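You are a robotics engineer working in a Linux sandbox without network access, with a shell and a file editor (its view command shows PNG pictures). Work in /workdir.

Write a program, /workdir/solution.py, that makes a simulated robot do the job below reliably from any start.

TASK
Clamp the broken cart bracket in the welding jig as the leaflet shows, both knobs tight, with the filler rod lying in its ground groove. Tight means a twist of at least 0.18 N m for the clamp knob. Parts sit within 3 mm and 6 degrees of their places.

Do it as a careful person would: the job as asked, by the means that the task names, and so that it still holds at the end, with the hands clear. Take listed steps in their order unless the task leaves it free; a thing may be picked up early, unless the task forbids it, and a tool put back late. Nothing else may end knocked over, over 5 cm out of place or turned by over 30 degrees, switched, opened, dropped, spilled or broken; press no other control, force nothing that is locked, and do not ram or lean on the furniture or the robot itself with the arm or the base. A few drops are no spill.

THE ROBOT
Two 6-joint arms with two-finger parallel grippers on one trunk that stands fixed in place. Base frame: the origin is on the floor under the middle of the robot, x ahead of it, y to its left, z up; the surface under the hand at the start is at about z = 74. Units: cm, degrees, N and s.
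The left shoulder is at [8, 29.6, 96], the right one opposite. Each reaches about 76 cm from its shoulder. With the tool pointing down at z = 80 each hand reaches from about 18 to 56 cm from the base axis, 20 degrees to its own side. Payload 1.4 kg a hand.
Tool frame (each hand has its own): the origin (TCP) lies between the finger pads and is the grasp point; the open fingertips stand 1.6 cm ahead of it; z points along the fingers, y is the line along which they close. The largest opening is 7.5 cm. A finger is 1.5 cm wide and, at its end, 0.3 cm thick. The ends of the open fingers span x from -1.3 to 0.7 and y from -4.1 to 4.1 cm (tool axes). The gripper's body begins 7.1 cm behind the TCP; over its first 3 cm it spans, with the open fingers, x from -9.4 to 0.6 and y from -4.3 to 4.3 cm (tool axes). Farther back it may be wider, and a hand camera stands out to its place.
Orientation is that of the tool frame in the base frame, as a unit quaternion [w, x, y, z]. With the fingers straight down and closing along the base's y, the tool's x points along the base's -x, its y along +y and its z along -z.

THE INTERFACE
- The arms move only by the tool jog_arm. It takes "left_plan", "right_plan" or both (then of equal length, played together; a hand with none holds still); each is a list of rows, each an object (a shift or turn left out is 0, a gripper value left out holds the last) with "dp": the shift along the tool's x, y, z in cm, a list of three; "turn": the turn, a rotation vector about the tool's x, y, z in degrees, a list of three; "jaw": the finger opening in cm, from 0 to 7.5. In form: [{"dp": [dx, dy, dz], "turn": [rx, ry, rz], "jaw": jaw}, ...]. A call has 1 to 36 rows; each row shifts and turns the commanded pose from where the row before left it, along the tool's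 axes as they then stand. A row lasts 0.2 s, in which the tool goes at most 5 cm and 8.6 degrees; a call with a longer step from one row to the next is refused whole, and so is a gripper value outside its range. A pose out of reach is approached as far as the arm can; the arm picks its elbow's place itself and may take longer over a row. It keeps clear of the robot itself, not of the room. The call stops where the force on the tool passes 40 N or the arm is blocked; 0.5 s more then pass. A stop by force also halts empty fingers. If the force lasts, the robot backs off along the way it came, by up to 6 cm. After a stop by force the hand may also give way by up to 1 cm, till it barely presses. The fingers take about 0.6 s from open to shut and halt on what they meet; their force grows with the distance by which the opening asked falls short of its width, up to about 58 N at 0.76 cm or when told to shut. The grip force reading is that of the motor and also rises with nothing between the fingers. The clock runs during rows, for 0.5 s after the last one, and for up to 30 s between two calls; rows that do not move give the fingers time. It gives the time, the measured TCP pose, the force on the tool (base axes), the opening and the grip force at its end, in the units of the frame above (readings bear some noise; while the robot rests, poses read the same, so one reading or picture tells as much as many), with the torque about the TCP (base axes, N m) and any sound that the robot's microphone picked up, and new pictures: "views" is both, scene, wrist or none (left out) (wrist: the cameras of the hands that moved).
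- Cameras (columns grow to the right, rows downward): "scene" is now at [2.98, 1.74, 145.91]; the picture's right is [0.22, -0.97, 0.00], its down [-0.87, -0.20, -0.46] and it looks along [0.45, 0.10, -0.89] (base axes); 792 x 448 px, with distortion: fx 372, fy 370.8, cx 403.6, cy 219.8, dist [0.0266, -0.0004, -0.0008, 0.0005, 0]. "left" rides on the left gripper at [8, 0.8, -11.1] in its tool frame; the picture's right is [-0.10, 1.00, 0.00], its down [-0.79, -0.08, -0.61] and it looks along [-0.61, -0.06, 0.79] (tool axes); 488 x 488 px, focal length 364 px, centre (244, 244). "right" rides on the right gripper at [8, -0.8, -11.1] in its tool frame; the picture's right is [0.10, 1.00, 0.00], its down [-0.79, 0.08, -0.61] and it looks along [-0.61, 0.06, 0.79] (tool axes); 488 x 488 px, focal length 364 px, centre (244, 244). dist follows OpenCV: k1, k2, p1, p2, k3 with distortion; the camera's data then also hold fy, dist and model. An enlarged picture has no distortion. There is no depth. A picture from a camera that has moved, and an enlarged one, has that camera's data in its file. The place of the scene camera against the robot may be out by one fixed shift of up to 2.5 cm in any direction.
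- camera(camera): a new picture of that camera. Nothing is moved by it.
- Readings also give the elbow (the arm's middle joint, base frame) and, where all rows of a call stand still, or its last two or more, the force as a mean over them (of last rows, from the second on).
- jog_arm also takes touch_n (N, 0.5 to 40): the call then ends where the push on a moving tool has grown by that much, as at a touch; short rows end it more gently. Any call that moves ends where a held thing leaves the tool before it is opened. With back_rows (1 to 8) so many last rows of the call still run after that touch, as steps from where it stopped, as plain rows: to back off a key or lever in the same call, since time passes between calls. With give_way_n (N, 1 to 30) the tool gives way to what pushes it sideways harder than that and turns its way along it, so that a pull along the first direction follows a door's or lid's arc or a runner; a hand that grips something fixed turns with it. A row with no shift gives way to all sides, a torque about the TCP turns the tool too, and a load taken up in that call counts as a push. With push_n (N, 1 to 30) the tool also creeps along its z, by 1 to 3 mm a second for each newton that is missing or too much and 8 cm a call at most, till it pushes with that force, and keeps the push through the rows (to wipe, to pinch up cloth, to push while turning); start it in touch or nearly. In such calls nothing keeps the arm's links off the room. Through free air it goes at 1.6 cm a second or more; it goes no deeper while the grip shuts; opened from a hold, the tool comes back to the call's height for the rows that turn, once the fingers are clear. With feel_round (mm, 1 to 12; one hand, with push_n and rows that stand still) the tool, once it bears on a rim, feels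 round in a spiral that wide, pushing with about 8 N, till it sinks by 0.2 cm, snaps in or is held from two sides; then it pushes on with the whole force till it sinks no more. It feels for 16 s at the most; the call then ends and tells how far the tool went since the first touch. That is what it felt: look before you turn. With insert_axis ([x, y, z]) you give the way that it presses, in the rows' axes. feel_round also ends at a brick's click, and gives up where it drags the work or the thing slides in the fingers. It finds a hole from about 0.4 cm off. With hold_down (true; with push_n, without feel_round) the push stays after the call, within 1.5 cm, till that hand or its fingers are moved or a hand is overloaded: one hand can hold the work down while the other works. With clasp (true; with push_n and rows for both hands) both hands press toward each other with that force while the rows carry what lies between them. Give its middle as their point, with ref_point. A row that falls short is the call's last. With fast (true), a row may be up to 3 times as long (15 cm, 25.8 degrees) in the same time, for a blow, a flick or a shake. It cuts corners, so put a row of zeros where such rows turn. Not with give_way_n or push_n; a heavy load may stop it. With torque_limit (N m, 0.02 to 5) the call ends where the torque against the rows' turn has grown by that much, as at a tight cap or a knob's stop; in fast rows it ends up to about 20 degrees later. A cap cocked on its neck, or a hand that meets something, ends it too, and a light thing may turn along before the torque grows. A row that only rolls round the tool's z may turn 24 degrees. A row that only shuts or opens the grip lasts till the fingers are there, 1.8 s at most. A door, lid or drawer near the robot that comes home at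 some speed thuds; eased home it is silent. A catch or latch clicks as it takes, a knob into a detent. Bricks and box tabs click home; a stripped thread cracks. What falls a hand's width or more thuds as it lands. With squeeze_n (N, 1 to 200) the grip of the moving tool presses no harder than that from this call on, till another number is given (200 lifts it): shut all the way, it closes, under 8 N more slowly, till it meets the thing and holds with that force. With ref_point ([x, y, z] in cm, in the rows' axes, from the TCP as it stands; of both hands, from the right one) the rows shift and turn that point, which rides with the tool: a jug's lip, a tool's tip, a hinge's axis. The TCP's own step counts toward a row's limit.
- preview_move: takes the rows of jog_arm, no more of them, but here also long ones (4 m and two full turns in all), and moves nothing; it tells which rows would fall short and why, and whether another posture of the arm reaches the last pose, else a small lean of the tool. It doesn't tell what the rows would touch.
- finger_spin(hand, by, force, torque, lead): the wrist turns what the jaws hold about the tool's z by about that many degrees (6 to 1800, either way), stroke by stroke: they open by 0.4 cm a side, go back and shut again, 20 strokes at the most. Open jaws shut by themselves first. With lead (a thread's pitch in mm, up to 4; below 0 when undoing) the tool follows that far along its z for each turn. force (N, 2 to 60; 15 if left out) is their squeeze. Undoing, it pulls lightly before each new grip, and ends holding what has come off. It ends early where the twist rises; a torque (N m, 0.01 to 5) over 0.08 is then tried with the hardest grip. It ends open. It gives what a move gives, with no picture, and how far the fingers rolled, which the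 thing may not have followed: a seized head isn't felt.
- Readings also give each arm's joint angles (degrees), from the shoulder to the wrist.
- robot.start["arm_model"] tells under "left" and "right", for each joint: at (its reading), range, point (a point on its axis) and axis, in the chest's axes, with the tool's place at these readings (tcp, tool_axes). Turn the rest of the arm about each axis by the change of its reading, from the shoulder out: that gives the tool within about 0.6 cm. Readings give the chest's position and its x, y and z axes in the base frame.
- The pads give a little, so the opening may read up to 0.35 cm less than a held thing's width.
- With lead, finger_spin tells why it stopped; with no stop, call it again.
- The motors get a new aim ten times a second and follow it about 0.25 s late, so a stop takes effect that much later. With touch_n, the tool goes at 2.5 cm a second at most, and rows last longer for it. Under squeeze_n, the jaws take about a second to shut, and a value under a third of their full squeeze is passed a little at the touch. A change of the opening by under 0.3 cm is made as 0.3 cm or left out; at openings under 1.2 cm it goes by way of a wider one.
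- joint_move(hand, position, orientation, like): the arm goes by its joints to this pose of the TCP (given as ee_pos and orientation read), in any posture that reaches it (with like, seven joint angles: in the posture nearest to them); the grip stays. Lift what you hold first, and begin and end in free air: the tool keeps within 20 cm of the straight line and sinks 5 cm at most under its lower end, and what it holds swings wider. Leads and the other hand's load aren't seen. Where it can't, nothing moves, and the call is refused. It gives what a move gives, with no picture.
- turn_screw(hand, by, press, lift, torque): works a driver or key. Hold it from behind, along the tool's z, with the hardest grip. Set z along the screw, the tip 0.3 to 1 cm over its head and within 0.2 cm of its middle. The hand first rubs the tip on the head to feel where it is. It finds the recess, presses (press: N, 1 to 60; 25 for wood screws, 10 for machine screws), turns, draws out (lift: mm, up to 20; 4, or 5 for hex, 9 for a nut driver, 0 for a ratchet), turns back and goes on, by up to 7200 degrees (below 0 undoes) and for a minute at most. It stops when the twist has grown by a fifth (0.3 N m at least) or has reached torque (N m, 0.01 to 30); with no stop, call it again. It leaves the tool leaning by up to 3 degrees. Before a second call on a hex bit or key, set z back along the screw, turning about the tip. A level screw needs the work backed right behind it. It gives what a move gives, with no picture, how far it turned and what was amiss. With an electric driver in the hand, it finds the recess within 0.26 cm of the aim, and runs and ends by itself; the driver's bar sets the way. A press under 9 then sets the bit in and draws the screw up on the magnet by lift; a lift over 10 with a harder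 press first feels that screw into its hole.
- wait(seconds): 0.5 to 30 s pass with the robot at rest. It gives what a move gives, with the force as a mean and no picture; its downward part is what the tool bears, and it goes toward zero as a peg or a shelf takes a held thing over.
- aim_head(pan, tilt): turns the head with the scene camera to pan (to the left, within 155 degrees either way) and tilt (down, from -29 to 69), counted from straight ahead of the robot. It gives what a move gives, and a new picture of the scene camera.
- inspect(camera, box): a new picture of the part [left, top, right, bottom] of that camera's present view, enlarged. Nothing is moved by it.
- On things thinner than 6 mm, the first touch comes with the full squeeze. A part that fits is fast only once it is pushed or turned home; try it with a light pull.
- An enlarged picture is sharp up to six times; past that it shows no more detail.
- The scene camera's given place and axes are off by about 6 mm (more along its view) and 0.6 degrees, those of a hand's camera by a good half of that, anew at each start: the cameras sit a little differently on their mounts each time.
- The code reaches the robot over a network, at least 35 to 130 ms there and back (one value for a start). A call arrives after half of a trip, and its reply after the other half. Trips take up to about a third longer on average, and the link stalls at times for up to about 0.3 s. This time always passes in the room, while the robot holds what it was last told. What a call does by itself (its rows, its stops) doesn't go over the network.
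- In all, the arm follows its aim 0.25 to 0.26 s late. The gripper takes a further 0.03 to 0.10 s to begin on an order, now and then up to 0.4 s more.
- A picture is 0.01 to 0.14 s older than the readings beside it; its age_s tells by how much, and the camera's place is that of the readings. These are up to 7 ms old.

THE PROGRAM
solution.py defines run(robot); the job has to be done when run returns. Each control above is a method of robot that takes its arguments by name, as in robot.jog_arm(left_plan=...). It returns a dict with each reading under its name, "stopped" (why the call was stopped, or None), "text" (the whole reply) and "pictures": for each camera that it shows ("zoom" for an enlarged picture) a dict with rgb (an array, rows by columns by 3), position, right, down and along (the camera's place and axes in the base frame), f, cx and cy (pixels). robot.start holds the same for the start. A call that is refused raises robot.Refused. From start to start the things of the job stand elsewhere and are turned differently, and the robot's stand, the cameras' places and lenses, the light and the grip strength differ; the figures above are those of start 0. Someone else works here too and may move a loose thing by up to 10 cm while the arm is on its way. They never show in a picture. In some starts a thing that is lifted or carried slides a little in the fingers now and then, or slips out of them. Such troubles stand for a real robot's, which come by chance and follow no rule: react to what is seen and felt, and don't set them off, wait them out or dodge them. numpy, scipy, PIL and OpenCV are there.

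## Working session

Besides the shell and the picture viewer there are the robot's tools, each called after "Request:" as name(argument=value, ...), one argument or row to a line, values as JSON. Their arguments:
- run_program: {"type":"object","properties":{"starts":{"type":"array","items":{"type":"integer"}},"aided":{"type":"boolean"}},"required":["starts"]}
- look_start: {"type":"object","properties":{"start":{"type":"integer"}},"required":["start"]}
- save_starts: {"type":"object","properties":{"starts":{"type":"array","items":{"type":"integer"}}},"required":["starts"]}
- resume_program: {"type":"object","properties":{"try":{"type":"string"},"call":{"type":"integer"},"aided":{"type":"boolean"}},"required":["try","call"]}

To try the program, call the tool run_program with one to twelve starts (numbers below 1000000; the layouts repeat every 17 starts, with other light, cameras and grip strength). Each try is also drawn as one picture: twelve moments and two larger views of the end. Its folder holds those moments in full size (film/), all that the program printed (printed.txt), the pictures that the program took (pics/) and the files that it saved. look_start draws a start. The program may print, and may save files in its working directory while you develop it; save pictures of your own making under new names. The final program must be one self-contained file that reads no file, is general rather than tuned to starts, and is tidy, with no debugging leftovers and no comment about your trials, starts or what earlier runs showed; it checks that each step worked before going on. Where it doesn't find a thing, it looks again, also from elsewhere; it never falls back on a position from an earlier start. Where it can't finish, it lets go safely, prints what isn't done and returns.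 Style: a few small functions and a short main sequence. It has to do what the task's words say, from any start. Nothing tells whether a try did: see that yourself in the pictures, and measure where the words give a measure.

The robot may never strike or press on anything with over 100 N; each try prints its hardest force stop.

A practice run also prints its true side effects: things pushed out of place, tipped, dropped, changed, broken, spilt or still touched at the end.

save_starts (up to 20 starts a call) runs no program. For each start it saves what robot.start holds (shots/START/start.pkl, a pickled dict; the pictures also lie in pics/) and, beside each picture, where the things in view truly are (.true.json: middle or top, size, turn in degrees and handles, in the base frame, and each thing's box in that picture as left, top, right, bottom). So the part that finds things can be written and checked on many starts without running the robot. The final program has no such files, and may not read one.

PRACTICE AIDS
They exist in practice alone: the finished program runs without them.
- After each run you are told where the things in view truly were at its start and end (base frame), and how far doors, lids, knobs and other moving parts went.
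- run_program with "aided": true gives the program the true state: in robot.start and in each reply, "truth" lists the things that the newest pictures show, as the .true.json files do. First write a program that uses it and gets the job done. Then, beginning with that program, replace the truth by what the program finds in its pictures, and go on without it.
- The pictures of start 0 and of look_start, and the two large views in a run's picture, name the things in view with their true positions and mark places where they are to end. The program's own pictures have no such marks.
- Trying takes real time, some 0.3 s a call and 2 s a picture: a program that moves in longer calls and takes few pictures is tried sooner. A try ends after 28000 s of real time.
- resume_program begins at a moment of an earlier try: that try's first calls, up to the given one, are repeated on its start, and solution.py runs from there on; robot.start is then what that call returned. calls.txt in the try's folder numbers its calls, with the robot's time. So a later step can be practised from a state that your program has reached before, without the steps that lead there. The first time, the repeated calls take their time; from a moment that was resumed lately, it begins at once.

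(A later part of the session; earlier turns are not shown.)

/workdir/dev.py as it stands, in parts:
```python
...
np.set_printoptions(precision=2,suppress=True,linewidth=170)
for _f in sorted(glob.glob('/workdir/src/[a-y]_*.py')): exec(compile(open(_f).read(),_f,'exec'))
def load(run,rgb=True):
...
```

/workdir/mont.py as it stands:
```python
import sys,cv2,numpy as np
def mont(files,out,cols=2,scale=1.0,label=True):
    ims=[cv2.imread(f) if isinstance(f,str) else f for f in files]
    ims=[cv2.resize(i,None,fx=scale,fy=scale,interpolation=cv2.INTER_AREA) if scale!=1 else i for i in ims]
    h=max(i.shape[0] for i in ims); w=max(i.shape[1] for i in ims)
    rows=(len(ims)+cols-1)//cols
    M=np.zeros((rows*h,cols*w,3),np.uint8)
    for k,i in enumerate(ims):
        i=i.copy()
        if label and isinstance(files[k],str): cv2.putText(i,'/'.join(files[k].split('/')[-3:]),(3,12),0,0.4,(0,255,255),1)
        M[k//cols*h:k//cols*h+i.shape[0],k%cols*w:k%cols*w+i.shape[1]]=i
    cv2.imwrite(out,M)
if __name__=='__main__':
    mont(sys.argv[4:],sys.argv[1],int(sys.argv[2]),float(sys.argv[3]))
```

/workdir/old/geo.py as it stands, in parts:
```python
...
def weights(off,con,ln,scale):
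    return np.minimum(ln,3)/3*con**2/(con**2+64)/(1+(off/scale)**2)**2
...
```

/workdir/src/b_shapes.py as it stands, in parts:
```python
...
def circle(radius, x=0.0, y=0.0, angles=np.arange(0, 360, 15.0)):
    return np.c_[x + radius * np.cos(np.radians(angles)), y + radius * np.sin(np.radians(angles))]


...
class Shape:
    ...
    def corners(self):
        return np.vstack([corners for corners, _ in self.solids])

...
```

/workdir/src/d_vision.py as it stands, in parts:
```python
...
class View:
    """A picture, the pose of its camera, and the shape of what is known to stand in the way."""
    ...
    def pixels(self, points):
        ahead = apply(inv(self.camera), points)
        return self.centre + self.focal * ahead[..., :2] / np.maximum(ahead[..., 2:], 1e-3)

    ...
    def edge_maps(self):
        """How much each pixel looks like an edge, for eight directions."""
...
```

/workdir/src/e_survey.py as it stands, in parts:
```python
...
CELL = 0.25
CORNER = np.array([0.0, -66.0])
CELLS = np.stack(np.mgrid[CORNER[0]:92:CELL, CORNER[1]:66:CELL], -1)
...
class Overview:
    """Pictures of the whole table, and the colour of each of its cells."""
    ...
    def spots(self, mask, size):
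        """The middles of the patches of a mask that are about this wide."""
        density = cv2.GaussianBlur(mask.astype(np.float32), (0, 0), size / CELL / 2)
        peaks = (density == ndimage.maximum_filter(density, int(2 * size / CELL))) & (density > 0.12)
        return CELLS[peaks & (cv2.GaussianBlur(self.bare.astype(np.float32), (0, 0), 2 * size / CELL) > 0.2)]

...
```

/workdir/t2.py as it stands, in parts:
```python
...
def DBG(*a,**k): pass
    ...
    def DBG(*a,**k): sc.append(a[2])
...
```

```bash
cd /workdir && cat src/c_parts.py src/d_vision.py
```

```text
# ---------------------------------------------------------------- the jig and its parts

PLATE, BOSS = 1.65, 2.34                      # heights of the jig's plate and of its bosses
PIN_X, PIN_Y = -1.15, 8.6
STUD_X, DOWEL_X, POST_Y = 2.07, 4.7, 4.245
STUD_TOP, DOWEL_TOP = 6.23, 5.95


def post(radius, tip_radius, taper, x, y, bottom, top):
    return convex(level(circle(radius, x, y), bottom), level(circle(radius, x, y), top - taper),
                  level(circle(tip_radius, x, y), top), foot=False)


def jig_shape():
    shape = prism(oblong(-6.7, 6.7, -13.62, 13.62, 0.6), 0, PLATE) + rim(oblong(-4.3, 1.95, -1.7, 1.7), PLATE)
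    for s in (1, -1):
        shape += prism(circle(1.525, PIN_X, s * PIN_Y), PLATE, BOSS, foot=False)
        shape += rim(circle(0.66, PIN_X, s * PIN_Y), BOSS)
        shape += post(0.39, 0.3, 0.1, STUD_X, s * POST_Y, PLATE, STUD_TOP)
        shape += post(0.3, 0.15, 0.25, DOWEL_X, s * POST_Y, PLATE, DOWEL_TOP)
    return shape


def half_shape(head):
    """Half of the bracket: a head around the origin, and a bevelled shank along -y."""
    def rings(outline):
        return [level(np.vstack([outline, [-1.47, -length], [1.47, -length]]), z)
                for length, z in ((8.55, 0), (8.55, 1.585), (8.13, 2))]

    return (skin(*rings(head)) + rim(circle(0.66), 2) + solid(level(head, 0), level(head, 2))
            + solid(*rings([[1.47, 0], [-1.47, 0]])))


def knob_shape():
    angles = np.arange(0, 360, 9.0)
    star = circle(1, angles=angles) * (1.637 + 0.193 * np.cos(np.radians(5 * angles)))[:, None]
    shape = skin(level(star, 1.15), level(star, 2.07), level(0.872 * star, 2.3)) + prism(circle(0.88), 0, 1.15)
    for k in range(5):
        lobe = np.vstack([star[np.arange(8 * k - 4, 8 * k + 5)], [0, 0]])
        shape += solid(level(lobe, 1.15), level(lobe, 2.07), level(0.872 * lobe, 2.3))
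    return shape


def rest_shape():
    shape = prism(oblong(-3.4, 3.4, -1.5, 1.5), 0, 0.3)
    for x in (-2.22, 2.22):
        shape += prism(oblong(x - 0.4, x + 0.4, -1.5, 1.5), 0.3, 1.4, foot=False)
        for y in (-0.5, 0.5):
            shape += prism(oblong(x - 0.4, x + 0.4, y - 0.15, y + 0.15), 1.4, 1.7, foot=False)
    return shape


def finger_shape(s):
    rings = [level(oblong(-0.706 - 0.728 * (1.644 - z), front, *sorted([s * 0.03, s * (0.03 + thick)])), z)
             for z, front, thick in ((-5, 0.6, 2.35), (-1.127, 0.614, 0.714), (1.644, 0.554, 0.265))]
    shape = skin(*rings, foot=False) + solid(*rings[:2]) + solid(*rings[1:])
    shape.edges[:, 12] = 0
    return shape


SQUARE = oblong(-2.41, 2.41, -2.03, 2.42, 0.43)
SHAPES = {
    "jig": jig_shape(),
    "block": prism(oblong(-3, 3, -1.6, 1.6), 0, 2),
    "pin": convex(*[level(circle(r), z) for r, z in ((0.45, 0), (0.6, 0.15), (0.6, 5.25), (0.45, 5.4))]),
    "heel": prism(oblong(-0.79, 0.79, -6, 6, 0.2), 0, 2.8)
            + rim(circle(0.36, 0, POST_Y), 2.8) + rim(circle(0.36, 0, -POST_Y), 2.8),
    "round": half_shape(circle(2.25, angles=np.linspace(-49.2, 229.2, 32))),
    "square": half_shape(np.vstack([[1.47, -2.03], SQUARE[15:], SQUARE[:15], [-1.47, -2.03]])),
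    "strap": prism(oblong(-4.24, 3.52, -1.08, 1.08, 0.385), 0, 1)
             + rim(circle(0.47), 1) + rim(circle(0.37, DOWEL_X - STUD_X), 1),
    "knob": knob_shape(),
    "rod": prism(circle(0.25), -3.5, 3.5).at(pose((0, 0, 0.25), rot([0, 90, 0]))),
    "pin block": prism(oblong(-2, 2, -4.2, 4.2), 0, 2.3),
    "rod rest": rest_shape(),
}
PERIOD = {"block": 180, "pin": 15, "heel": 180, "knob": 72, "rod": 180, "pin block": 180, "rod rest": 180}
COLOUR = {"block": "copper", "heel": "blue", "strap": "red"}
HOLDERS = {"pin block": [flat(0, 2.2, 0.5), flat(0, -2.2, 0.5)], "rod rest": [flat(z=1.4)]}
FINGERS = {s: finger_shape(s) for s in (1, -1)}
PALM = (solid(level(oblong(-5.6, 0.6, -4.3, 4.3), -5), level(oblong(-9.4, 0.6, -4.3, 4.3), -7.1),
              level(oblong(-9.4, 0.6, -5, 5), -12))
        + solid(level(circle(3.6, -4.4), -12), level(circle(3.6, -4.4), -20)))
CAMERA_BOX = solid(level(oblong(1, 10.5, -2.8, 2.8), -13.5), level(oblong(6, 10.5, -2.8, 2.8), -9))


def fingers(opening):
    return FINGERS[1].at(pose((0, opening / 2, 0))) + FINGERS[-1].at(pose((0, -opening / 2, 0)))
# ---------------------------------------------------------------- pictures

class View:
    """A picture, the pose of its camera, and the shape of what is known to stand in the way."""

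    def __init__(self, picture, camera=None):
        self.image = cv2.GaussianBlur(picture["rgb"].astype(np.float32), (0, 0), 0.7)
        self.gain = 150 / max(float(np.percentile(self.image, 95)), 30)
        self.image *= self.gain
        self.size = np.array(self.image.shape[1::-1])
        self.focal, self.centre = picture["f"], np.array([picture["cx"], picture["cy"]]) - 0.5
        self.camera = camera_pose(picture) if camera is None else camera
        self.screen = Shape()
        self.maps = None

    def pixels(self, points):
        ahead = apply(inv(self.camera), points)
        return self.centre + self.focal * ahead[..., :2] / np.maximum(ahead[..., 2:], 1e-3)

    def ground(self, pixel, z):
        """The point at height z that a pixel shows."""
        ray = self.camera[:3, :3] @ np.r_[(pixel - self.centre) / self.focal, 1]
        return self.camera[:3, 3] + ray * (z - self.camera[2, 3]) / ray[2]

    def colours(self, pixels):
        pixels = pixels.astype(np.float32)
        return cv2.remap(self.image, pixels[..., 0], pixels[..., 1], cv2.INTER_LINEAR, borderMode=cv2.BORDER_REPLICATE)

    def inside(self, pixels, border=3):
        return ((pixels > border) & (pixels < self.size - 1 - border)).all(-1)

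    def scale(self, point):
        """Pixels to the cm at this point."""
        return self.focal / norm(point - self.camera[:3, 3])

    def visible(self, shape, others=Shape()):
        """The rows of the shape's edges that show in the picture."""
        edges, eye = shape.edges, self.camera[:3, 3]
        sight = eye - edges[:, :3]
        first, second = (sight * edges[:, 6:9]).sum(1) > 0, (sight * edges[:, 9:12]).sum(1) > 0
        edges = edges[((first ^ second) | (first & (edges[:, 12] > 0))) & self.inside(self.pixels(edges[:, :3]))]
        for screen, margin in ((shape, -0.03), (others, -0.03), (self.screen, 0.1)):
            edges = edges[~screen.hides(edges[:, :3], eye, margin)]
        return edges

    def trace(self, edges, T=np.eye(4)):
        """The places, pixels, picture normals and weights of edge rows at pose T."""
        points = apply(T, edges[:, :3])
        pixels = self.pixels(points)
        along = 100 * (self.pixels(points + 0.01 * edges[:, 3:6] @ T[:3, :3].T) - pixels)
        return points, pixels, unit(along) @ [[0, 1], [-1, 0]], np.minimum(norm(along) * edges[:, 13] / 3, 1)

    def find_edges(self, pixels, normals, reach):
        """How many pixels along each normal the picture's edge lies, and how clear it is (0 to 1)."""
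        steps = np.arange(-int(reach) - 3, int(reach) + 4)
        lines = pixels[:, None] + steps[:, None] * normals[:, None]
        sideways = (normals @ [[0, -1], [1, 0]])[:, None]
        profile = sum(self.colours(lines + s * sideways) for s in (-1.5, 0, 1.5)) / 3
        slope = norm(profile[:, 2:] - profile[:, :-2]) / np.sqrt(3)
        before, here, after = slope[:, :-2], slope[:, 1:-1], slope[:, 2:]
        peaks = np.where((here >= before) & (here > after), here, 0)
        best = np.arange(len(pixels)), (peaks * np.exp(-1.4 * (steps[2:-2] / reach) ** 2)).argmax(1)
        between = (after - before)[best] / np.maximum(2 * (2 * here - before - after)[best], 1e-3)
        return steps[2:-2][best[1]] + np.clip(between, -0.5, 0.5), peaks[best] ** 2 / (peaks[best] ** 2 + 64)

    def edge_maps(self):
        """How much each pixel looks like an edge, for eight directions."""
        if self.maps is None:
            image = cv2.GaussianBlur(self.image, (0, 0), 0.8)
            dx, dy = cv2.Sobel(image, -1, 1, 0) / 4, cv2.Sobel(image, -1, 0, 1) / 4
            slopes = [norm(dx * c + dy * s) for c, s in circle(1, angles=np.arange(8) * 22.5).astype(np.float32)]
            clear = [np.maximum(slopes[k] - slopes[k - 4], 0) ** 2 for k in range(8)]
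            self.maps = [cv2.GaussianBlur(m / (m + 150), (0, 0), 1.5) for m in clear]
        return self.maps

    def best_shift(self, edges, reach):
        """The shift in pixels that lays the most of these edge rows on edges of the picture, and its score."""
        _, pixels, normals, weights = self.trace(edges[::1 + len(edges) // 250])
        maps = [np.pad(m, reach, constant_values=0.1) for m in self.edge_maps()]
        directions = np.round(np.arctan2(normals[:, 1], normals[:, 0]) * 8 / np.pi).astype(int) % 8
        total = np.zeros((2 * reach + 1,) * 2, np.float32)
        for (u, v), direction, weight in zip(pixels.round().astype(int), directions, weights.astype(np.float32)):
            total += weight * maps[direction][v:v + 2 * reach + 1, u:u + 2 * reach + 1]
        _, score, _, place = cv2.minMaxLoc(total)
        return np.array(place) - reach, score / (weights.sum() + 1)


def camera_pose(picture):
    axes = np.array([picture["right"], picture["down"], picture["along"]]).T
    return pose(picture["position"], Rotation.from_matrix(axes).as_matrix())


def fit(shape, expected, views, covariance, reach=0.4, others=Shape(), start=None):
    """Lay the shape's edges on those of the pictures, near a pose that is known with that covariance.

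    Gives the pose, the share of the edges that agree, and the information that the pictures hold.
    """
    T, prior = expected if start is None else start, np.linalg.inv(covariance)
    for step, narrowing in enumerate((1, 1, 0.7, 0.5, 0.35, 0.25, 0.15, 0.1, 0.1)):
        if step in (0, 3):
            seen = [Shape(view.visible(shape.at(T), others)).at(inv(T)).edges for view in views]
        information, pull, agreeing, total = np.zeros((6, 6)), prior @ motion_between(T, expected), 0, 5
        for view, edges in zip(views, seen):
            if len(edges):
                points, pixels, normals, weights = view.trace(edges, T)
                span = max(2.5, reach * narrowing * view.scale(points.mean(0)))
                offsets, clear = view.find_edges(pixels, normals, span)
                rates = 100 * ((view.pixels(points[:, None] + 0.01 * np.eye(3)) - pixels[:, None]) * normals[:, None]).sum(2)
                slopes = np.c_[np.radians(np.cross(points - T[:3, 3], rates)), rates]
                trust = weights * clear / (1 + (2 * offsets / span) ** 2) ** 2
                information += slopes.T @ (slopes * trust[:, None])
                pull += slopes.T @ (trust * offsets)
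                agreeing, total = agreeing + weights @ (clear * (abs(offsets) < 1.5)), total + weights.sum()
        T = moved(T, np.linalg.solve(information + prior, pull))
    return T, agreeing / total, information


def sweep(shape, expected, view, covariance, distance, turns=(0,), others=Shape()):
    """Like fit, for a shape that may be that far off across the picture, and turned in it."""
    place, sight = expected[:3, 3], unit(expected[:3, 3] - view.camera[:3, 3])
    depth, results = apply(inv(view.camera), place)[2], []
    for turn in turns:
        T = moved(expected, np.r_[turn * sight, 0, 0, 0])
        edges = view.visible(shape.at(T), others)
        if len(edges):
            shift, _ = view.best_shift(edges, int(distance * view.scale(place)))
            T = pose(view.camera[:3, :2] @ shift * depth / view.focal) @ T
        results.append(fit(shape, expected, [view], covariance, 0.3 + distance / 10, others, T))
    return max(results, key=lambda result: result[1])


def search(shape, period, view, place, reach, others=Shape()):
    """The likeliest poses, at any heading, of a shape that lies within reach of a place on the table."""
    middle, scale = shape.middle(), view.scale(np.r_[place, TABLE])
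    step = np.degrees(5 / (scale * norm(shape.corners() - middle)[..., None].max()))
    pixel = view.pixels(np.r_[place, TABLE])
    found = []
    for yaw in np.linspace(0, period, int(period / step) + 1, endpoint=False):
        def showing_at(pixel):
            return flat(*view.ground(pixel, TABLE + middle[2]), yaw) @ pose(-middle)

        edges = view.visible(shape.at(showing_at(pixel)))
        if len(edges) > 10:
            shift, score = view.best_shift(edges, int(reach * scale))
            found.append((score, showing_at(pixel + shift)))
    return sorted(found, key=lambda item: -item[0])


def enlarge(robot, camera, whole, point, width):
    """A new picture of what lies within this width around a point, out of a camera's whole view."""
    size = whole.size * np.clip(width * whole.scale(point) / whole.size[1], 1 / 6, 1)
    corner = np.clip(whole.pixels(point) - size / 2, 0, whole.size - size)
    box = [int(round(n)) for n in (*corner, *(corner + size))]
    return robot.inspect(camera=camera, box=box)["pictures"]["zoom"]
```

```bash
cd /workdir && cat src/e_survey.py src/f_arm.py src/g_bench.py t2.py; cat x1.py
```

```text
# ---------------------------------------------------------------- the table as the head sees it

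CELL = 0.25
CORNER = np.array([0.0, -66.0])
CELLS = np.stack(np.mgrid[CORNER[0]:92:CELL, CORNER[1]:66:CELL], -1)
TINTS = {"wood": (0, 0), "red": (0.62, -0.2), "copper": (0.32, -0.28), "blue": (-0.57, 0.68),
         "grey": (-0.16, 0.31), "green": (-0.85, -0.3)}
ON_TABLE = spread([0.01, 0.01, 4], [0.5, 0.5, 0.02])


def cells_under(points):
    mask = np.zeros(CELLS.shape[:2], np.uint8)
    hull = cv2.convexHull(((points[:, 1::-1] - CORNER[::-1]) * 16 / CELL).round().astype(np.int32))
    return cv2.fillConvexPoly(mask, hull, 1, shift=4) > 0


def grown(mask, distance):
    return cv2.distanceTransform((~mask).astype(np.uint8), cv2.DIST_L2, 3) * CELL <= distance


class Overview:
    """Pictures of the whole table, and the colour of each of its cells."""

    def __init__(self, views):
        self.views, self.eye = views, views[0].camera[:3, 3]
        points = np.dstack([CELLS, np.full(CELLS.shape[:2], TABLE)])
        rgb = np.zeros(points.shape, np.float32)
        for view in views:
            pixels = view.pixels(points)
            rgb = np.where(view.inside(pixels, 1)[..., None], view.colours(pixels) / view.gain, rgb)
        logs = np.log(cv2.GaussianBlur(rgb, (0, 0), 0.6) + 4)
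        tint = logs[..., ::2] - logs[..., 1:2]
        middle = (abs(CELLS - (44, 0)) < (14, 40)).all(-1)
        tint -= np.median(tint[middle], 0)
        nearest = norm(tint[..., None, :] - np.array(list(TINTS.values()))).argmin(-1)
        self.masks = {name: nearest == k for k, name in enumerate(TINTS)}
        plain = ((norm(cv2.GaussianBlur(tint, (0, 0), 1)) < 0.13)
                 & (ndimage.gaussian_gradient_magnitude(logs[..., 1], 2) < 0.035))
        patches, _ = ndimage.label(~grown(~plain, 0.3))
        bright = logs[..., 1] > np.median(logs[middle, 1]) - 0.25
        table = np.bincount(patches[bright], minlength=patches.max() + 1) * CELL ** 2 > 60
        self.bare = grown(table[patches] & (patches > 0), 0.8)

    def covered_by(self, shape):
        """The cells that the shape hides from the head."""
        def cast(points):
            return self.eye + (points - self.eye) * (TABLE - self.eye[2]) / (points[:, 2:] - self.eye[2])

        return np.any([cells_under(cast(corners)) for corners, _ in shape.solids], axis=0)

    def view_of(self, point):
        return min(self.views, key=lambda view: abs(view.pixels(point) / view.size - 0.5).max())

    def spots(self, mask, size):
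        """The middles of the patches of a mask that are about this wide."""
        density = cv2.GaussianBlur(mask.astype(np.float32), (0, 0), size / CELL / 2)
        peaks = (density == ndimage.maximum_filter(density, int(2 * size / CELL))) & (density > 0.12)
        return CELLS[peaks & (cv2.GaussianBlur(self.bare.astype(np.float32), (0, 0), 2 * size / CELL) > 0.2)]

    def find(self, kind, taken):
        """The pose of a thing of this kind that lies on the table outside the taken cells, or None."""
        shape, colour = SHAPES[kind], self.masks[COLOUR.get(kind, "grey")]
        best = (0.55, None)
        for spot in self.spots(colour & ~grown(taken, 0.4), 2):
            view = self.view_of(np.r_[spot, TABLE])
            for _, T in search(shape, PERIOD.get(kind, 360), view, spot, 4 if kind in HOLDERS else 3)[:2]:
                T, score, _ = fit(shape, T, self.views, ON_TABLE)
                cells = self.covered_by(shape.at(T))
                if score > best[0] and taken[cells].mean() < 0.3 and (kind in HOLDERS or colour[cells].mean() > 0.4):
                    best = (score, T)
        DBG('   found', kind, best[0], None if best[1] is None else (best[1][:2, 3], round(heading(best[1]))))
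        return best[1]

    def clutter(self, known):
        """A safe height for every cell, for what stands there besides the known things."""
        unknown = ~self.bare & ~grown(known, 1.3)
        unknown = grown(~grown(~unknown, 0.6), 0.8)
        wide = grown(~grown(~unknown, 7), 10) & unknown
        heights = TABLE + np.where(wide, 40.0, np.where(unknown, 6.0, 0.0))
        front = (self.bare[:, abs(CELLS[0, :, 1]) < 30].mean(1) > 0.3).argmax() + int(1.5 / CELL)
        heights[:front] = TABLE + 40 * wide[front + int(4 / CELL)] * (abs(CELLS[0, :, 1]) > 40)
        for side in (1, -1):
            heights[norm(CELLS - (6, 30 * side)) < 7] = TABLE + 22
        return heights
# ---------------------------------------------------------------- the arms

UPPER_ARM, FOREARM = 26.4, 25.22
ERROR_SPREAD = np.r_[1.5, 1.2, 1.2, 4, 1.5, 1.5, 0.15, 0.25, 0.3, 0.3, 0.5, 0.5, 0.1, 2, 2, 1, 0.1, 0.1, 0.1]


def posture(side, T):
    """For tool poses: the joints' places and axes, and how many cm (or 5 degrees) are left to a limit."""
    x, z = T[..., :3, 0], T[..., :3, 2]
    base = np.broadcast_to([6.0, 30.0 * side, 96.0], x.shape)
    hand = T[..., :3, 3] - 16.63 * z - 4.4 * x
    out = unit((hand - base) * [1, 1, 0])
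    across = np.cross(UP, out)
    link = unit(z - across * (z * across).sum(-1, keepdims=True))
    swivel = np.cross(across, link)
    shoulder, wrist = base + 2 * out, hand - 7.4 * link
    span, line = norm(wrist - shoulder)[..., None], unit(wrist - shoulder)
    along = np.minimum((UPPER_ARM ** 2 - FOREARM ** 2 + span ** 2) / (2 * span), UPPER_ARM)
    elbow = shoulder + along * line + np.sqrt(np.maximum(UPPER_ARM ** 2 - along ** 2, 0)) * np.cross(line, across)

    def angle(a, b, axis):
        return np.degrees(np.arctan2((np.cross(a, b) * axis).sum(-1), (a * b).sum(-1)))

    spare = np.min([UPPER_ARM + FOREARM - span[..., 0],
                    (88 - abs(angle(wrist - elbow, link, across) - 13.76)) / 5,
                    (88 - abs(angle(link, z, swivel))) / 5,
                    (118 - abs(angle(swivel, x, z))) / 5], axis=0)
    places = np.stack([base, shoulder, elbow, wrist, hand, hand], -2)
    return places, np.stack([0 * x + UP, across, across, across, swivel, z], -2), spare


class Arm:
    """One arm. Its readings are off by errors that it learns from pictures; `pose` is the corrected one."""

    def __init__(self, robot, name):
        self.robot, self.name, self.side = robot, name, SIDE[name]
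        self.mount = camera_pose({"position": [8.05, 0.78 * self.side, -11.05],
                                  "right": [-0.0975 * self.side, 0.9952, 0],
                                  "down": [-0.787, -0.0771 * self.side, -0.612],
                                  "along": [-0.609, -0.0597 * self.side, 0.7908]})
        self.lens = robot.start["pictures"].get(name) or robot.camera(camera=name)["pictures"][name]
        self.errors, self.sightings = np.zeros(len(ERROR_SPREAD)), []
        self.note(robot.start)
        self.aim = self.read

    def note(self, reply):
        w, x, y, z = reply[self.name + "_orientation"]
        self.read = pose(reply[self.name + "_ee_pos"], Rotation.from_quat([x, y, z, w]).as_matrix())
        self.opening = reply[self.name + "_width"]
        self.force = np.array(reply[self.name + "_wrist_force"])
        self.moment = np.array(reply[self.name + "_moment"])
        return reply

    @property
    def pose(self):
        return self.truly(self.read)[0]

    def truly(self, read, point=np.zeros(3)):
        """The true pose for a read one, and how a point that rides with the tool moves with each error.

        The errors are an offset of each joint, the sag of the middle joints, a motion of the base
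        and a shift of the tool.
        """
        offsets, sag, base, shift = np.split(self.errors, [6, 10, 16])
        places, axes, _ = posture(self.side, read)
        loads = (np.cross(apply(read, np.array([-3.0, 0, -9])) - places, -UP) * axes).sum(1)[1:5] / 10
        error = pose(places[0] + base[3:], rot(base[:3])) @ pose(-places[0])
        for place, axis, turn in zip(places, axes, offsets + np.r_[0, sag * loads, 0]):
            error = error @ pose(place, rot(turn * axis)) @ pose(-place)
        places, axes = np.vstack([places, places[[0, 0, 0]]]), np.vstack([axes, np.eye(3)])
        turns = np.c_[axes, np.radians(np.cross(axes, point - places))]
        shifts = np.c_[np.zeros((6, 3)), np.vstack([np.eye(3), read[:3, :3].T])]
        return error @ read @ pose(shift), np.vstack([turns[:6], turns[1:5] * loads[:, None], turns[6:], shifts]).T

    def reading_for(self, target):
        read = target
        for _ in range(3):
            read = read @ inv(self.truly(read)[0]) @ target
        return read

    def spare(self, targets):
        """About how much reach is left at each of these true poses."""
        reads = np.array(targets)
        for _ in range(2):
            places, axes, _ = posture(self.side, reads)
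            reads = pose(-self.errors[13:16]) @ np.array(targets)
            for k in range(6):
                R = Rotation.from_rotvec(-self.errors[k] * axes[:, k], degrees=True).as_matrix()
                reads[:, :3, 3] -= places[:, k]
                reads[:, :3] = R @ reads[:, :3]
                reads[:, :3, 3] += places[:, k]
        return posture(self.side, reads)[2]

    def learn(self, seen, known, information):
        """Take into account that a thing at a known pose showed at another."""
        weight = np.linalg.inv(np.linalg.inv(information / 10 + 0.01 * np.eye(6)) + spread(0.15, 0.08))
        self.sightings.append((self.read, inv(self.pose) @ seen, known, weight))
        for _ in range(3 if len(self.sightings) < 6 else 1):
            curvature, pull = np.diag(ERROR_SPREAD ** -2), -self.errors / ERROR_SPREAD ** 2
            for read, relative, known, weight in self.sightings:
                true, slopes = self.truly(read, known[:3, 3])
                curvature = curvature + slopes.T @ weight @ slopes
                pull = pull + slopes.T @ weight @ motion_between(true @ relative, known)
            self.errors = self.errors + np.linalg.solve(curvature, pull)

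    def look(self, point=None, width=None):
        """A picture from the hand: the whole of it, or a part this wide around a point."""
        camera = self.pose @ self.mount
        if point is None:
            picture = self.robot.camera(camera=self.name)["pictures"][self.name]
        else:
            picture = enlarge(self.robot, self.name, View(self.lens, camera), point, width)
        view = View(picture, camera)
        view.screen = (fingers(self.opening) + PALM).at(self.pose)
        return view

    def follow(self, aims, rest=1, jaw=None, **options):
        """Lead the arm's aim through these read poses, a row each, and let it rest for some rows."""
        aims = [self.aim, *aims] + [(aims or [self.aim])[-1]] * rest
        steps = [inv(a) @ b for a, b in zip(aims, aims[1:])]
        rows = [{"dp": step[:3, 3].tolist(), "turn": rotvec(step[:3, :3]).tolist()} for step in steps]
        if jaw is not None:
            rows[0]["jaw"] = float(np.clip(jaw, 0, 7.5))
        for first in range(0, len(rows), 36):
            reply = self.note(self.robot.jog_arm(**{self.name + "_plan": rows[first:first + 36]}, **options))
            if reply["stopped"] or "out of reach" in reply["text"]:
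                DBG('   short', [l for l in reply["text"].split(chr(10)) if 'row' in l], motion_between(self.read, aims[-1]))
                self.aim = self.read
                return False
        self.aim = aims[-1]
        return True

    def move(self, *targets, pace=1.0, rest=1, **options):
        """Go through these true poses; where the way is out of reach, it bends toward the shoulder."""
        ends = [self.aim] + [self.reading_for(T) for T in targets]
        aims = [aim for A, B in zip(ends, ends[1:]) for aim in path_between(A, B, pace)]
        for aim in aims[:-1]:
            inward = 0.2 * unit(((6, 30 * self.side, 0) - aim[:3, 3]) * [1, 1, 0])
            while posture(self.side, aim)[2] < min(0.6, posture(self.side, pose(inward) @ aim)[2]):
                aim[:3, 3] += inward
        return self.follow(aims, rest, **options)

    def nudge(self, target, origin=None, pace=0.3, **options):
        """Move the aim by as much as lies between two true poses; the first is the hand's if left out."""
        start = self.read if origin is None else self.reading_for(origin)
        end = moved(self.aim, motion_between(start, self.reading_for(target)))
        return self.follow(path_between(self.aim, end, pace), **options)

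    def reach(self, target, tolerance=0.05, tries=3):
        """Nudge the hand until it reads as at this pose: its joints stop short of their aim."""
        for _ in range(tries):
            miss = motion_between(self.pose, target)
            DBG('      reach', miss)
            if norm(miss[3:]) < tolerance and norm(miss[:3]) < 8 * tolerance:
                break
            self.nudge(target)

    def grip(self, opening, **options):
        self.follow([], jaw=opening, **options)


def path_between(A, B, pace=1.0):
    """Tool poses from A to B that keep a held thing level, a row apart."""
    a, b = tool_numbers(A), tool_numbers(B)
    count = int(max(norm((b - a)[:3]) / 3.2, norm((b - a)[3:]) / 5.5) / pace) + 1
    shares = np.linspace(0, 1, count + 1)[1:]
    shares -= np.sin(2 * np.pi * shares) / 20
    return [tool(n[:3], *n[3:]) for n in a + shares[:, None] * (b - a)]
# ---------------------------------------------------------------- the bench

class Bench:
    """The robot and what it knows of the jig, the parts and the table."""

    def __init__(self, robot):
        self.robot = robot
        self.arms = [Arm(robot, name) for name in SIDE]
        self.jig, self.head, self.head_error = None, None, np.eye(4)
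        self.things = []

    def park(self, arm):
        arm.move(tool((20, 32 * arm.side, 110), -25 * arm.side, 32))

    def look(self, point, width):
        """A picture from the head of what lies within this width around a point."""
        picture = enlarge(self.robot, "scene", self.head, np.asarray(point, float), width)
        return View(picture, self.head_error @ camera_pose(picture))

    def overview(self):
        corners = self.head.pixels(np.array([[x, y, TABLE] for x in (16, 84) for y in (-56, 56)]))
        low, high = np.maximum(corners.min(0), 0), np.minimum(corners.max(0), self.head.size)
        views = []
        for tile in itertools.product((0, 0.47), repeat=2):
            corner = low + tile * (high - low)
            box = [int(n) for n in (*corner, *(corner + 0.53 * (high - low)))]
            picture = self.robot.inspect(camera="scene", box=box)["pictures"]["zoom"]
            views.append(View(picture, self.head_error @ camera_pose(picture)))
        return Overview(views)

    def find_jig(self):
        """Find the jig, and put the head camera's pose right by it."""
        for pan, tilt in ((0, 58), (8, 54), (-8, 62)):
            self.head = View(self.robot.aim_head(pan=pan, tilt=tilt)["pictures"]["scene"])
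            overview, shape = self.overview(), SHAPES["jig"]
            guesses = [T for spot in overview.spots(overview.masks["grey"], 8)
                       for _, T in search(shape, 360, self.head, spot, 6)[:2]]
            fits = [fit(shape, T, overview.views, spread([0.5, 0.5, 4], [1, 1, 1.5]), 0.8) for T in guesses]
            seen, score, _ = max(fits, key=lambda result: result[1], default=(None, 0, None))
            if score > 0.55:
                seen, _, _ = fit(shape, seen, [self.look(seen[:3, 3] + 2 * UP, 19)], spread(0.5, 1))
                self.jig = flat(*seen[:2, 3], TABLE, heading(seen))
                self.head_error = self.jig @ inv(seen)
                self.head.camera = self.head_error @ self.head.camera
                return
        raise Trouble("the jig was not found")

    def fixture(self):
        """The jig with the parts that are in it, in its own frame."""
        return sum((SHAPES[t.kind].at(inv(self.jig) @ t.pose) for t in self.things if t.placed), SHAPES["jig"])


def calibrate_camera(arm):
    """Find where the hand's camera sits from the fingers in its pictures."""
    covariance = spread(0.25, 0.35)
    for opening in (6.5, 4, 1.5):
        arm.grip(opening)
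        view = arm.look()
        view.screen, view.size[1] = Shape(), 320
        seen, score, information = sweep(fingers(arm.opening), arm.pose, view, covariance, 0.8)
        DBG('mount', arm.name, opening, arm.opening, score, (inv(seen) @ view.camera)[:3, 3], view=view, shapes=[fingers(arm.opening).at(seen)])
        if score > 0.3:
            arm.mount = inv(seen) @ view.camera
            covariance = np.linalg.inv(np.linalg.inv(covariance) + information / 10)


def sight_jig(bench, arm, view, distance, turns=(0,)):
    seen, score, information = sweep(bench.fixture(), bench.jig, view, spread(3, 3), distance, turns)
    DBG('jig', arm.name, score, motion_between(bench.jig, seen), view=view, shapes=[bench.fixture().at(seen)])
    if score > 0.4:
        arm.learn(seen, bench.jig, information)
    return score > 0.4


def calibrate(bench, arm):
    """Learn the arm's errors by looking at the jig from several sides."""
    middle = bench.jig[:3, 3] + 3 * UP
    sight_jig(bench, arm, arm.look(middle, 55), 10, (-6, -3, 0, 3, 6))
    for k, (yaw, tilt, distance) in enumerate(((35, 20, 36), (5, 20, 28), (80, 20, 26), (30, 35, 25))):
        T = tool((0, 0, 0), -yaw * arm.side, tilt)
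        arm.move(pose(middle - apply(T @ arm.mount, distance * unit(np.array([0, -0.25, 1])))) @ T)
        if k == 0:
            calibrate_camera(arm)
            arm.grip(7.5)
        sight_jig(bench, arm, arm.look(), 4, (-3, 0, 3))
from dev import *
import sys
def DBG(*a,**k): pass
runs=[f'007_start{k}' for k in (1,2,3,5,6,8,9,10,14,15)]+['004_start0','004_start13']
ims=[]
for run in runs:
    L=load(run); i=[i for i,e in enumerate(L) if e[0]=='aim_head'][0]; truth=L[i][2]['truth']
    t0=time.time()
    O=Overview([View(e[2]['pictures']['zoom']) for e in L[i+1:i+5]])
    v=View(L[i][2]['pictures']['scene'])
    res=[fit(SHAPES['jig'],T,O.views,spread([.5,.5,4],[1,1,1.5]),0.8) for p in O.spots(O.masks['grey'],8) for s,T in search(SHAPES['jig'],360,v,p,6)[:2]]
    T=max(res,key=lambda r:r[1])[0]; J=flat(*T[:2,3],TABLE,heading(T)); C=J@inv(T)
    for w in O.views: w.camera=C@w.camera
    O=Overview(O.views); taken=O.covered_by(SHAPES['jig'].at(J)); out=[]; sc=[]; D=[]; found=[]
    def DBG(*a,**k): sc.append(a[2])
    for kind in ['block','heel','strap','strap','round','square','knob','knob','pin block','rod rest']:
        T=O.find(kind,taken)
        if T is None: out.append(kind+' LOST'); continue
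        S=SHAPES[kind].at(T); c={'pin block':'pin','rod rest':'rod'}.get(kind); extra=''
        for slot in HOLDERS.get(kind,[]):
            P,s,_=fit(SHAPES[c],T@slot,O.views,spread(1,.1),0.3,S); extra+=f'/{s:.2f}'; S+=SHAPES[c].at(P); found.append((c,P))
        taken|=O.covered_by(S); out.append(f'{sc[-1]:.2f}'+extra); found.append((kind,T))
        tp=[true_pose(t)[1] for t in truth if NAME.get(t['name'])==kind]
        if tp:
            q=min(tp,key=lambda q:norm(T[:2,3]-q[:2,3])); per=PERIOD.get(kind,360); D.append(np.r_[T[:2,3]-q[:2,3],(heading(T)-heading(q)+per/2)%per-per/2])
    D=np.array(D); m=np.median(D,0); print(run,J[:2,3]-m[:2],' '.join(out),'off',m,'maxdev',abs(D-m).max(0),round(time.time()-t0))
    H=O.clutter(taken); pickle.dump((J,found,H,O.bare,m),open(f'v/{run}.pkl','wb'))
    im=np.zeros((*O.bare.shape,3),np.uint8); im[O.bare]=(60,120,160); im[taken]=255; im[H>79]=(0,200,0); im[H>90]=(0,0,200)
    ims.append(im[::-1,::-1].copy())
mont(ims,'v/a.png',3,0.8)

@logged
def run(robot):
    bench=Bench(robot); arm=bench.arms[0]
    for a in bench.arms: bench.park(a)
    bench.find_jig(); calibrate(bench,arm)
    for pace in (1,0.5):
      for n in [[35.08, -1.7, 87.4, -1.64, 20.47, -4.48], [43.97, -5.5, 91.55, 19.11, 16.7, -6.36], [37.92, 6.5, 91.05, -3.19, 25.07, -3.64], [46.83, 1.83, 90.26, -13.65, 10.44, -2.23], [36.61, 5.48, 89.82, -73.65, 25.44, 4.09], [45.33, -5.38, 86.17, -2.75, 14.0, -3.93], [44.27, 4.44, 90.19, -21.44, 25.19, -1.37]]:
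        R=tool(n[:3],*n[3:]); T=arm.error_at(R)[0]@R
        r=arm.move(T,pace)
        for k in range(3):
            v=arm.look(); seen,score,info=sweep(SHAPES['jig'],bench.jig,v,spread(3,3),4,(-3,0,3))
            DBG(pace,k,r['clock'],score,motion_between(arm.pose,T),motion_between(bench.jig,seen),r['left_joint angles'],r['left_wrist_force'])
            if k==0 and abs(motion_between(bench.jig,seen)).max()<0.8 and abs(motion_between(arm.pose,T)).max()<1: break
            r=arm.jog([{}])
```

```bash
cd /workdir && sed -i 's/^for _f in sorted/def DBG(*a,**k): pass\nfor _f in sorted/' dev.py && python3 - <<'E'
import re
s=open('t2.py').read()
s=s.replace("def DBG(*a,**k): pass\n","")
s=s.replace("    def DBG(*a,**k): sc.append(a[2])\n","    dev.DBG=lambda *a,**k: sc.append(a[2])\n").replace("import sys","import sys,dev")
open('t2.py','w').write(s)
E
time python3 t2.py
```

```text
Still running in the background as job /tmp/bash_jobs.1000/45d7140dc023 (pid 2675).
```

View /workdir/start0/pics/000_scene.png

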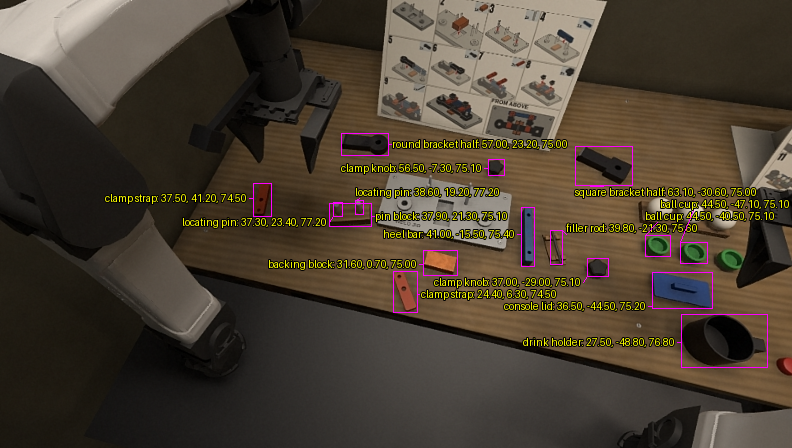

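```bash
cd /workdir && cat /tmp/bash_jobs.1000/45d7140dc023/stdout /tmp/bash_jobs.1000/45d7140dc023/stderr; ls -la v/*.pkl; top -bn1 | head -12
```

```text
-rw-r--r-- 1 agent agent 1751397 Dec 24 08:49 v/007_start1.pkl
-rw-r--r-- 1 agent agent 1751397 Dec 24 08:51 v/007_start2.pkl
-rw-r--r-- 1 agent agent 1751397 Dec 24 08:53 v/007_start3.pkl
-rw-r--r-- 1 agent agent 1751397 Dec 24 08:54 v/007_start5.pkl
top - 08:56:26 up  1:24,  0 users,  load average: 1.00, 0.90, 0.63
Tasks: 83 total, 2 running, 81 sleep, 0 d-sleep, 0 stopped, 0 zombie
%Cpu(s): 51.2 us,  0.0 sy,  0.0 ni, 48.8 id,  0.0 wa,  0.0 hi,  0.0 si,  0.0 st 
MiB Mem :   3984.7 total,   3321.0 free,    525.3 used,    359.5 buff/cache     
MiB Swap:      0.0 total,      0.0 free,      0.0 used.   3459.5 avail Mem 

  PID USER      PR  NI    VIRT    RES    SHR S  %CPU  %MEM     TIME+ COMMAND
 2679 agent     20   0  698684 242380  50616 R  98.8   5.9   9:52.66 python3.13
    1 root      10 -10   65208  12944   9984 S   0.0   0.3   0:16.03 process_a+
    2 root      20   0       0      0      0 S   0.0   0.0   0:00.00 kthreadd
    3 root      20   0       0      0      0 S   0.0   0.0   0:00.00 pool_work+
    4 root       0 -20       0      0      0 I   0.0   0.0   0:00.00 kworker/R+
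```

```bash
cd /workdir && kill -- -$(cat /tmp/bash_jobs.1000/45d7140dc023/pid); sed -i "s/^runs=.*/runs=([f'007_start{k}' for k in (1,2,3,5,6,8,9,10,14,15)]+['004_start0','004_start13'])[int(sys.argv[1]):int(sys.argv[2])]/" t2.py && timeout 300 python3 -m cProfile -s cumtime t2.py 0 1 | head -50
```

```text
007_start1 [48.7  7. ] 0.78 0.91 0.87 0.85 0.74 0.87 0.81 0.78 0.72/0.56/0.55 0.74/0.83 off [0.09 0.47 0.05] maxdev [0.3  0.49 0.78] 169
         36806250 function calls (36790112 primitive calls) in 170.117 seconds

   Ordered by: cumulative time

   ncalls  tottime  percall  cumtime  percall filename:lineno(function)
    403/1    0.004    0.000  170.118  170.118 {built-in method builtins.exec}
        1    0.007    0.007  170.118  170.118 t2.py:1(<module>)
       10    0.074    0.007  165.580   16.558 e_survey.py:60(find)
     1285    0.677    0.001  127.785    0.099 d_vision.py:132(search)
    39011   26.484    0.001   95.920    0.002 d_vision.py:76(best_shift)
   312088    4.256    0.000   63.390    0.000 _arraypad_impl.py:544(pad)
   312088   40.430    0.000   41.640    0.000 _arraypad_impl.py:85(_pad_simple)
     2467    2.216    0.001   39.306    0.016 d_vision.py:93(fit)
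    59097    4.189    0.000   31.979    0.001 d_vision.py:36(visible)
   177291    9.418    0.000   20.707    0.000 b_shapes.py:44(hides)
   624176    8.941    0.000    9.515    0.000 _arraypad_impl.py:128(_set_pad_area)
  1636450    9.419    0.000    9.419    0.000 {method 'reduce' of 'numpy.ufunc' objects}
    21576    3.253    0.000    8.664    0.000 d_vision.py:53(find_edges)
   208256    3.318    0.000    7.783    0.000 d_vision.py:16(pixels)
    81300    4.235    0.000    7.058    0.000 b_shapes.py:31(at)
   529246    0.774    0.000    6.801    0.000 a_math.py:70(norm)
    60587    1.523    0.000    6.795    0.000 d_vision.py:46(trace)
   624176    3.190    0.000    6.629    0.000 _arraypad_impl.py:469(_as_pairs)
    78372    0.770    0.000    5.966    0.000 d_vision.py:139(showing_at)
   529246    2.657    0.000    5.929    0.000 _linalg.py:2623(norm)
    22203    0.196    0.000    4.342    0.000 a_math.py:58(motion_between)
    21576    0.275    0.000    3.887    0.000 {built-in method builtins.sum}
   239689    0.990    0.000    3.887    0.000 a_math.py:74(unit)
    86304    1.193    0.000    3.612    0.000 d_vision.py:58(<genexpr>)
    22203    1.230    0.000    3.612    0.000 a_math.py:30(rotvec)
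   459719    3.546    0.000    3.546    0.000 a_math.py:50(apply)
   309293    1.529    0.000    3.298    0.000 a_math.py:46(inv)
   488276    1.072    0.000    3.084    0.000 a_math.py:34(pose)
   129815    2.251    0.000    3.000    0.000 _index_tricks_impl.py:344(__getitem__)
   200365    0.214    0.000    2.974    0.000 {method 'sum' of 'numpy.ndarray' objects}
   200365    0.129    0.000    2.760    0.000 _methods.py:49(_sum)
   203020    0.207    0.000    2.744    0.000 {method 'mean' of 'numpy.ndarray' objects}
    78372    0.901    0.000    2.627    0.000 d_vision.py:20(ground)
   203025    1.142    0.000    2.537    0.000 _methods.py:117(_mean)
    64736    0.130    0.000    2.441    0.000 d_vision.py:25(colours)
    78389    0.229    0.000    2.271    0.000 a_math.py:42(flat)
   532061    1.633    0.000    2.229    0.000 _twodim_base_impl.py:176(eye)
    64736    2.124    0.000    2.124    0.000 {remap}
    59105    0.851    0.000    1.949    0.000 d_vision.py:29(inside)
   576298    0.700    0.000    1.873    0.000 fromnumeric.py:51(_wrapfunc)
    21613    0.536    0.000    1.775    0.000 numeric.py:1556(cross)
   100593    0.278    0.000    1.748    0.000 a_math.py:26(rot)
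   351099    0.491    0.000    1.714    0.000 fromnumeric.py:3618(round)
   370524    0.259    0.000    1.700    0.000 {method 'max' of 'numpy.ndarray' objects}
```

```bash
cd /workdir && python3 - <<'E'
s=open('src/d_vision.py').read()
s=s.replace('''        self.maps = None

''','''        self.maps = []

''',1)
s=s.replace('''    def edge_maps(self):
        """How much each pixel looks like an edge, for eight directions."""
        if self.maps is None:
''','''    def edge_maps(self):
        """How much each pixel looks like an edge, for eight directions, with a border around the picture."""
        if not self.maps:
''')
s=s.replace('''            self.maps = [cv2.GaussianBlur(m / (m + 150), (0, 0), 1.5) for m in clear]
''','''            self.maps = [np.pad(cv2.GaussianBlur(m / (m + 150), (0, 0), 1.5), BORDER, constant_values=0.1) for m in clear]
''')
s=s.replace('''        maps = [np.pad(m, reach, constant_values=0.1) for m in self.edge_maps()]
''','''        maps, reach = self.edge_maps(), min(reach, BORDER)
''')
s=s.replace('''zip(pixels.round().astype(int), directions, weights.astype(np.float32)):''','''zip(corners.tolist(), directions.tolist(), weights.tolist()):''')
s=s.replace('''        total = np.zeros((2 * reach + 1,) * 2, np.float32)
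''','''        corners, total = pixels.round().astype(int) + BORDER - reach, np.zeros((2 * reach + 1,) * 2, np.float32)
''')
s=s.replace('''# ---------------------------------------------------------------- pictures

''','''# ---------------------------------------------------------------- pictures

BORDER = 150


''')
open('src/d_vision.py','w').write(s)
s=open('src/e_survey.py').read()
s=s.replace('''        density = cv2.GaussianBlur(mask.astype(np.float32), (0, 0), size / CELL / 2)
        peaks = (density == ndimage.maximum_filter(density, int(2 * size / CELL))) & (density > 0.12)
        return CELLS[peaks & (cv2.GaussianBlur(self.bare.astype(np.float32), (0, 0), 2 * size / CELL) > 0.2)]
''','''        def share(cells, width):
            return cv2.GaussianBlur(cells.astype(np.float32), (0, 0), width / CELL)

        density = share(mask, size / 2) - share(mask, 2 * size)
        peaks = (density == ndimage.maximum_filter(density, int(2 * size / CELL))) & (density > 0.1)
        return CELLS[peaks & (share(self.bare, 2 * size) > 0.35)]
''')
open('src/e_survey.py','w').write(s)
E
cat > t7.py <<'E'
from dev import *
import sys
ims=[]
for run in ([f'007_start{k}' for k in (1,2,3,5,6,8,9,10,14,15)]+['004_start0','004_start13']):
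    L=load(run); i=[i for i,e in enumerate(L) if e[0]=='aim_head'][0]; truth=L[i][2]['truth']
    O=Overview([View(e[2]['pictures']['zoom']) for e in L[i+1:i+5]])
    im=np.zeros((*O.bare.shape,3),np.uint8); im[O.bare]=(60,120,160); im[O.masks['grey']]=(130,130,130)
    S=O.spots(O.masks['grey'],2); print(run,len(S),len(O.spots(O.masks['grey'],8)),[len(O.spots(O.masks[c],2)) for c in ('red','copper','blue')])
    for p in S: cv2.circle(im,tuple(((p-CORNER)/CELL).astype(int)[::-1].tolist()),4,(0,0,255),-1)
    ims.append(im[::-1,::-1].copy())
mont(ims,'v/a.png',3,0.9)
E
timeout 200 python3 t7.py
```

```text
007_start1 34 8 [3, 3, 4]
007_start2 88 4 [2, 3, 3]
007_start3 26 7 [4, 3, 3]
007_start5 22 8 [3, 5, 4]
007_start6 17 6 [3, 6, 3]
007_start8 23 6 [2, 4, 4]
007_start9 32 7 [4, 3, 4]
007_start10 67 3 [3, 4, 3]
007_start14 29 5 [3, 3, 2]
007_start15 21 7 [4, 3, 2]
004_start0 23 6 [3, 4, 3]
004_start13 19 7 [2, 6, 3]
```

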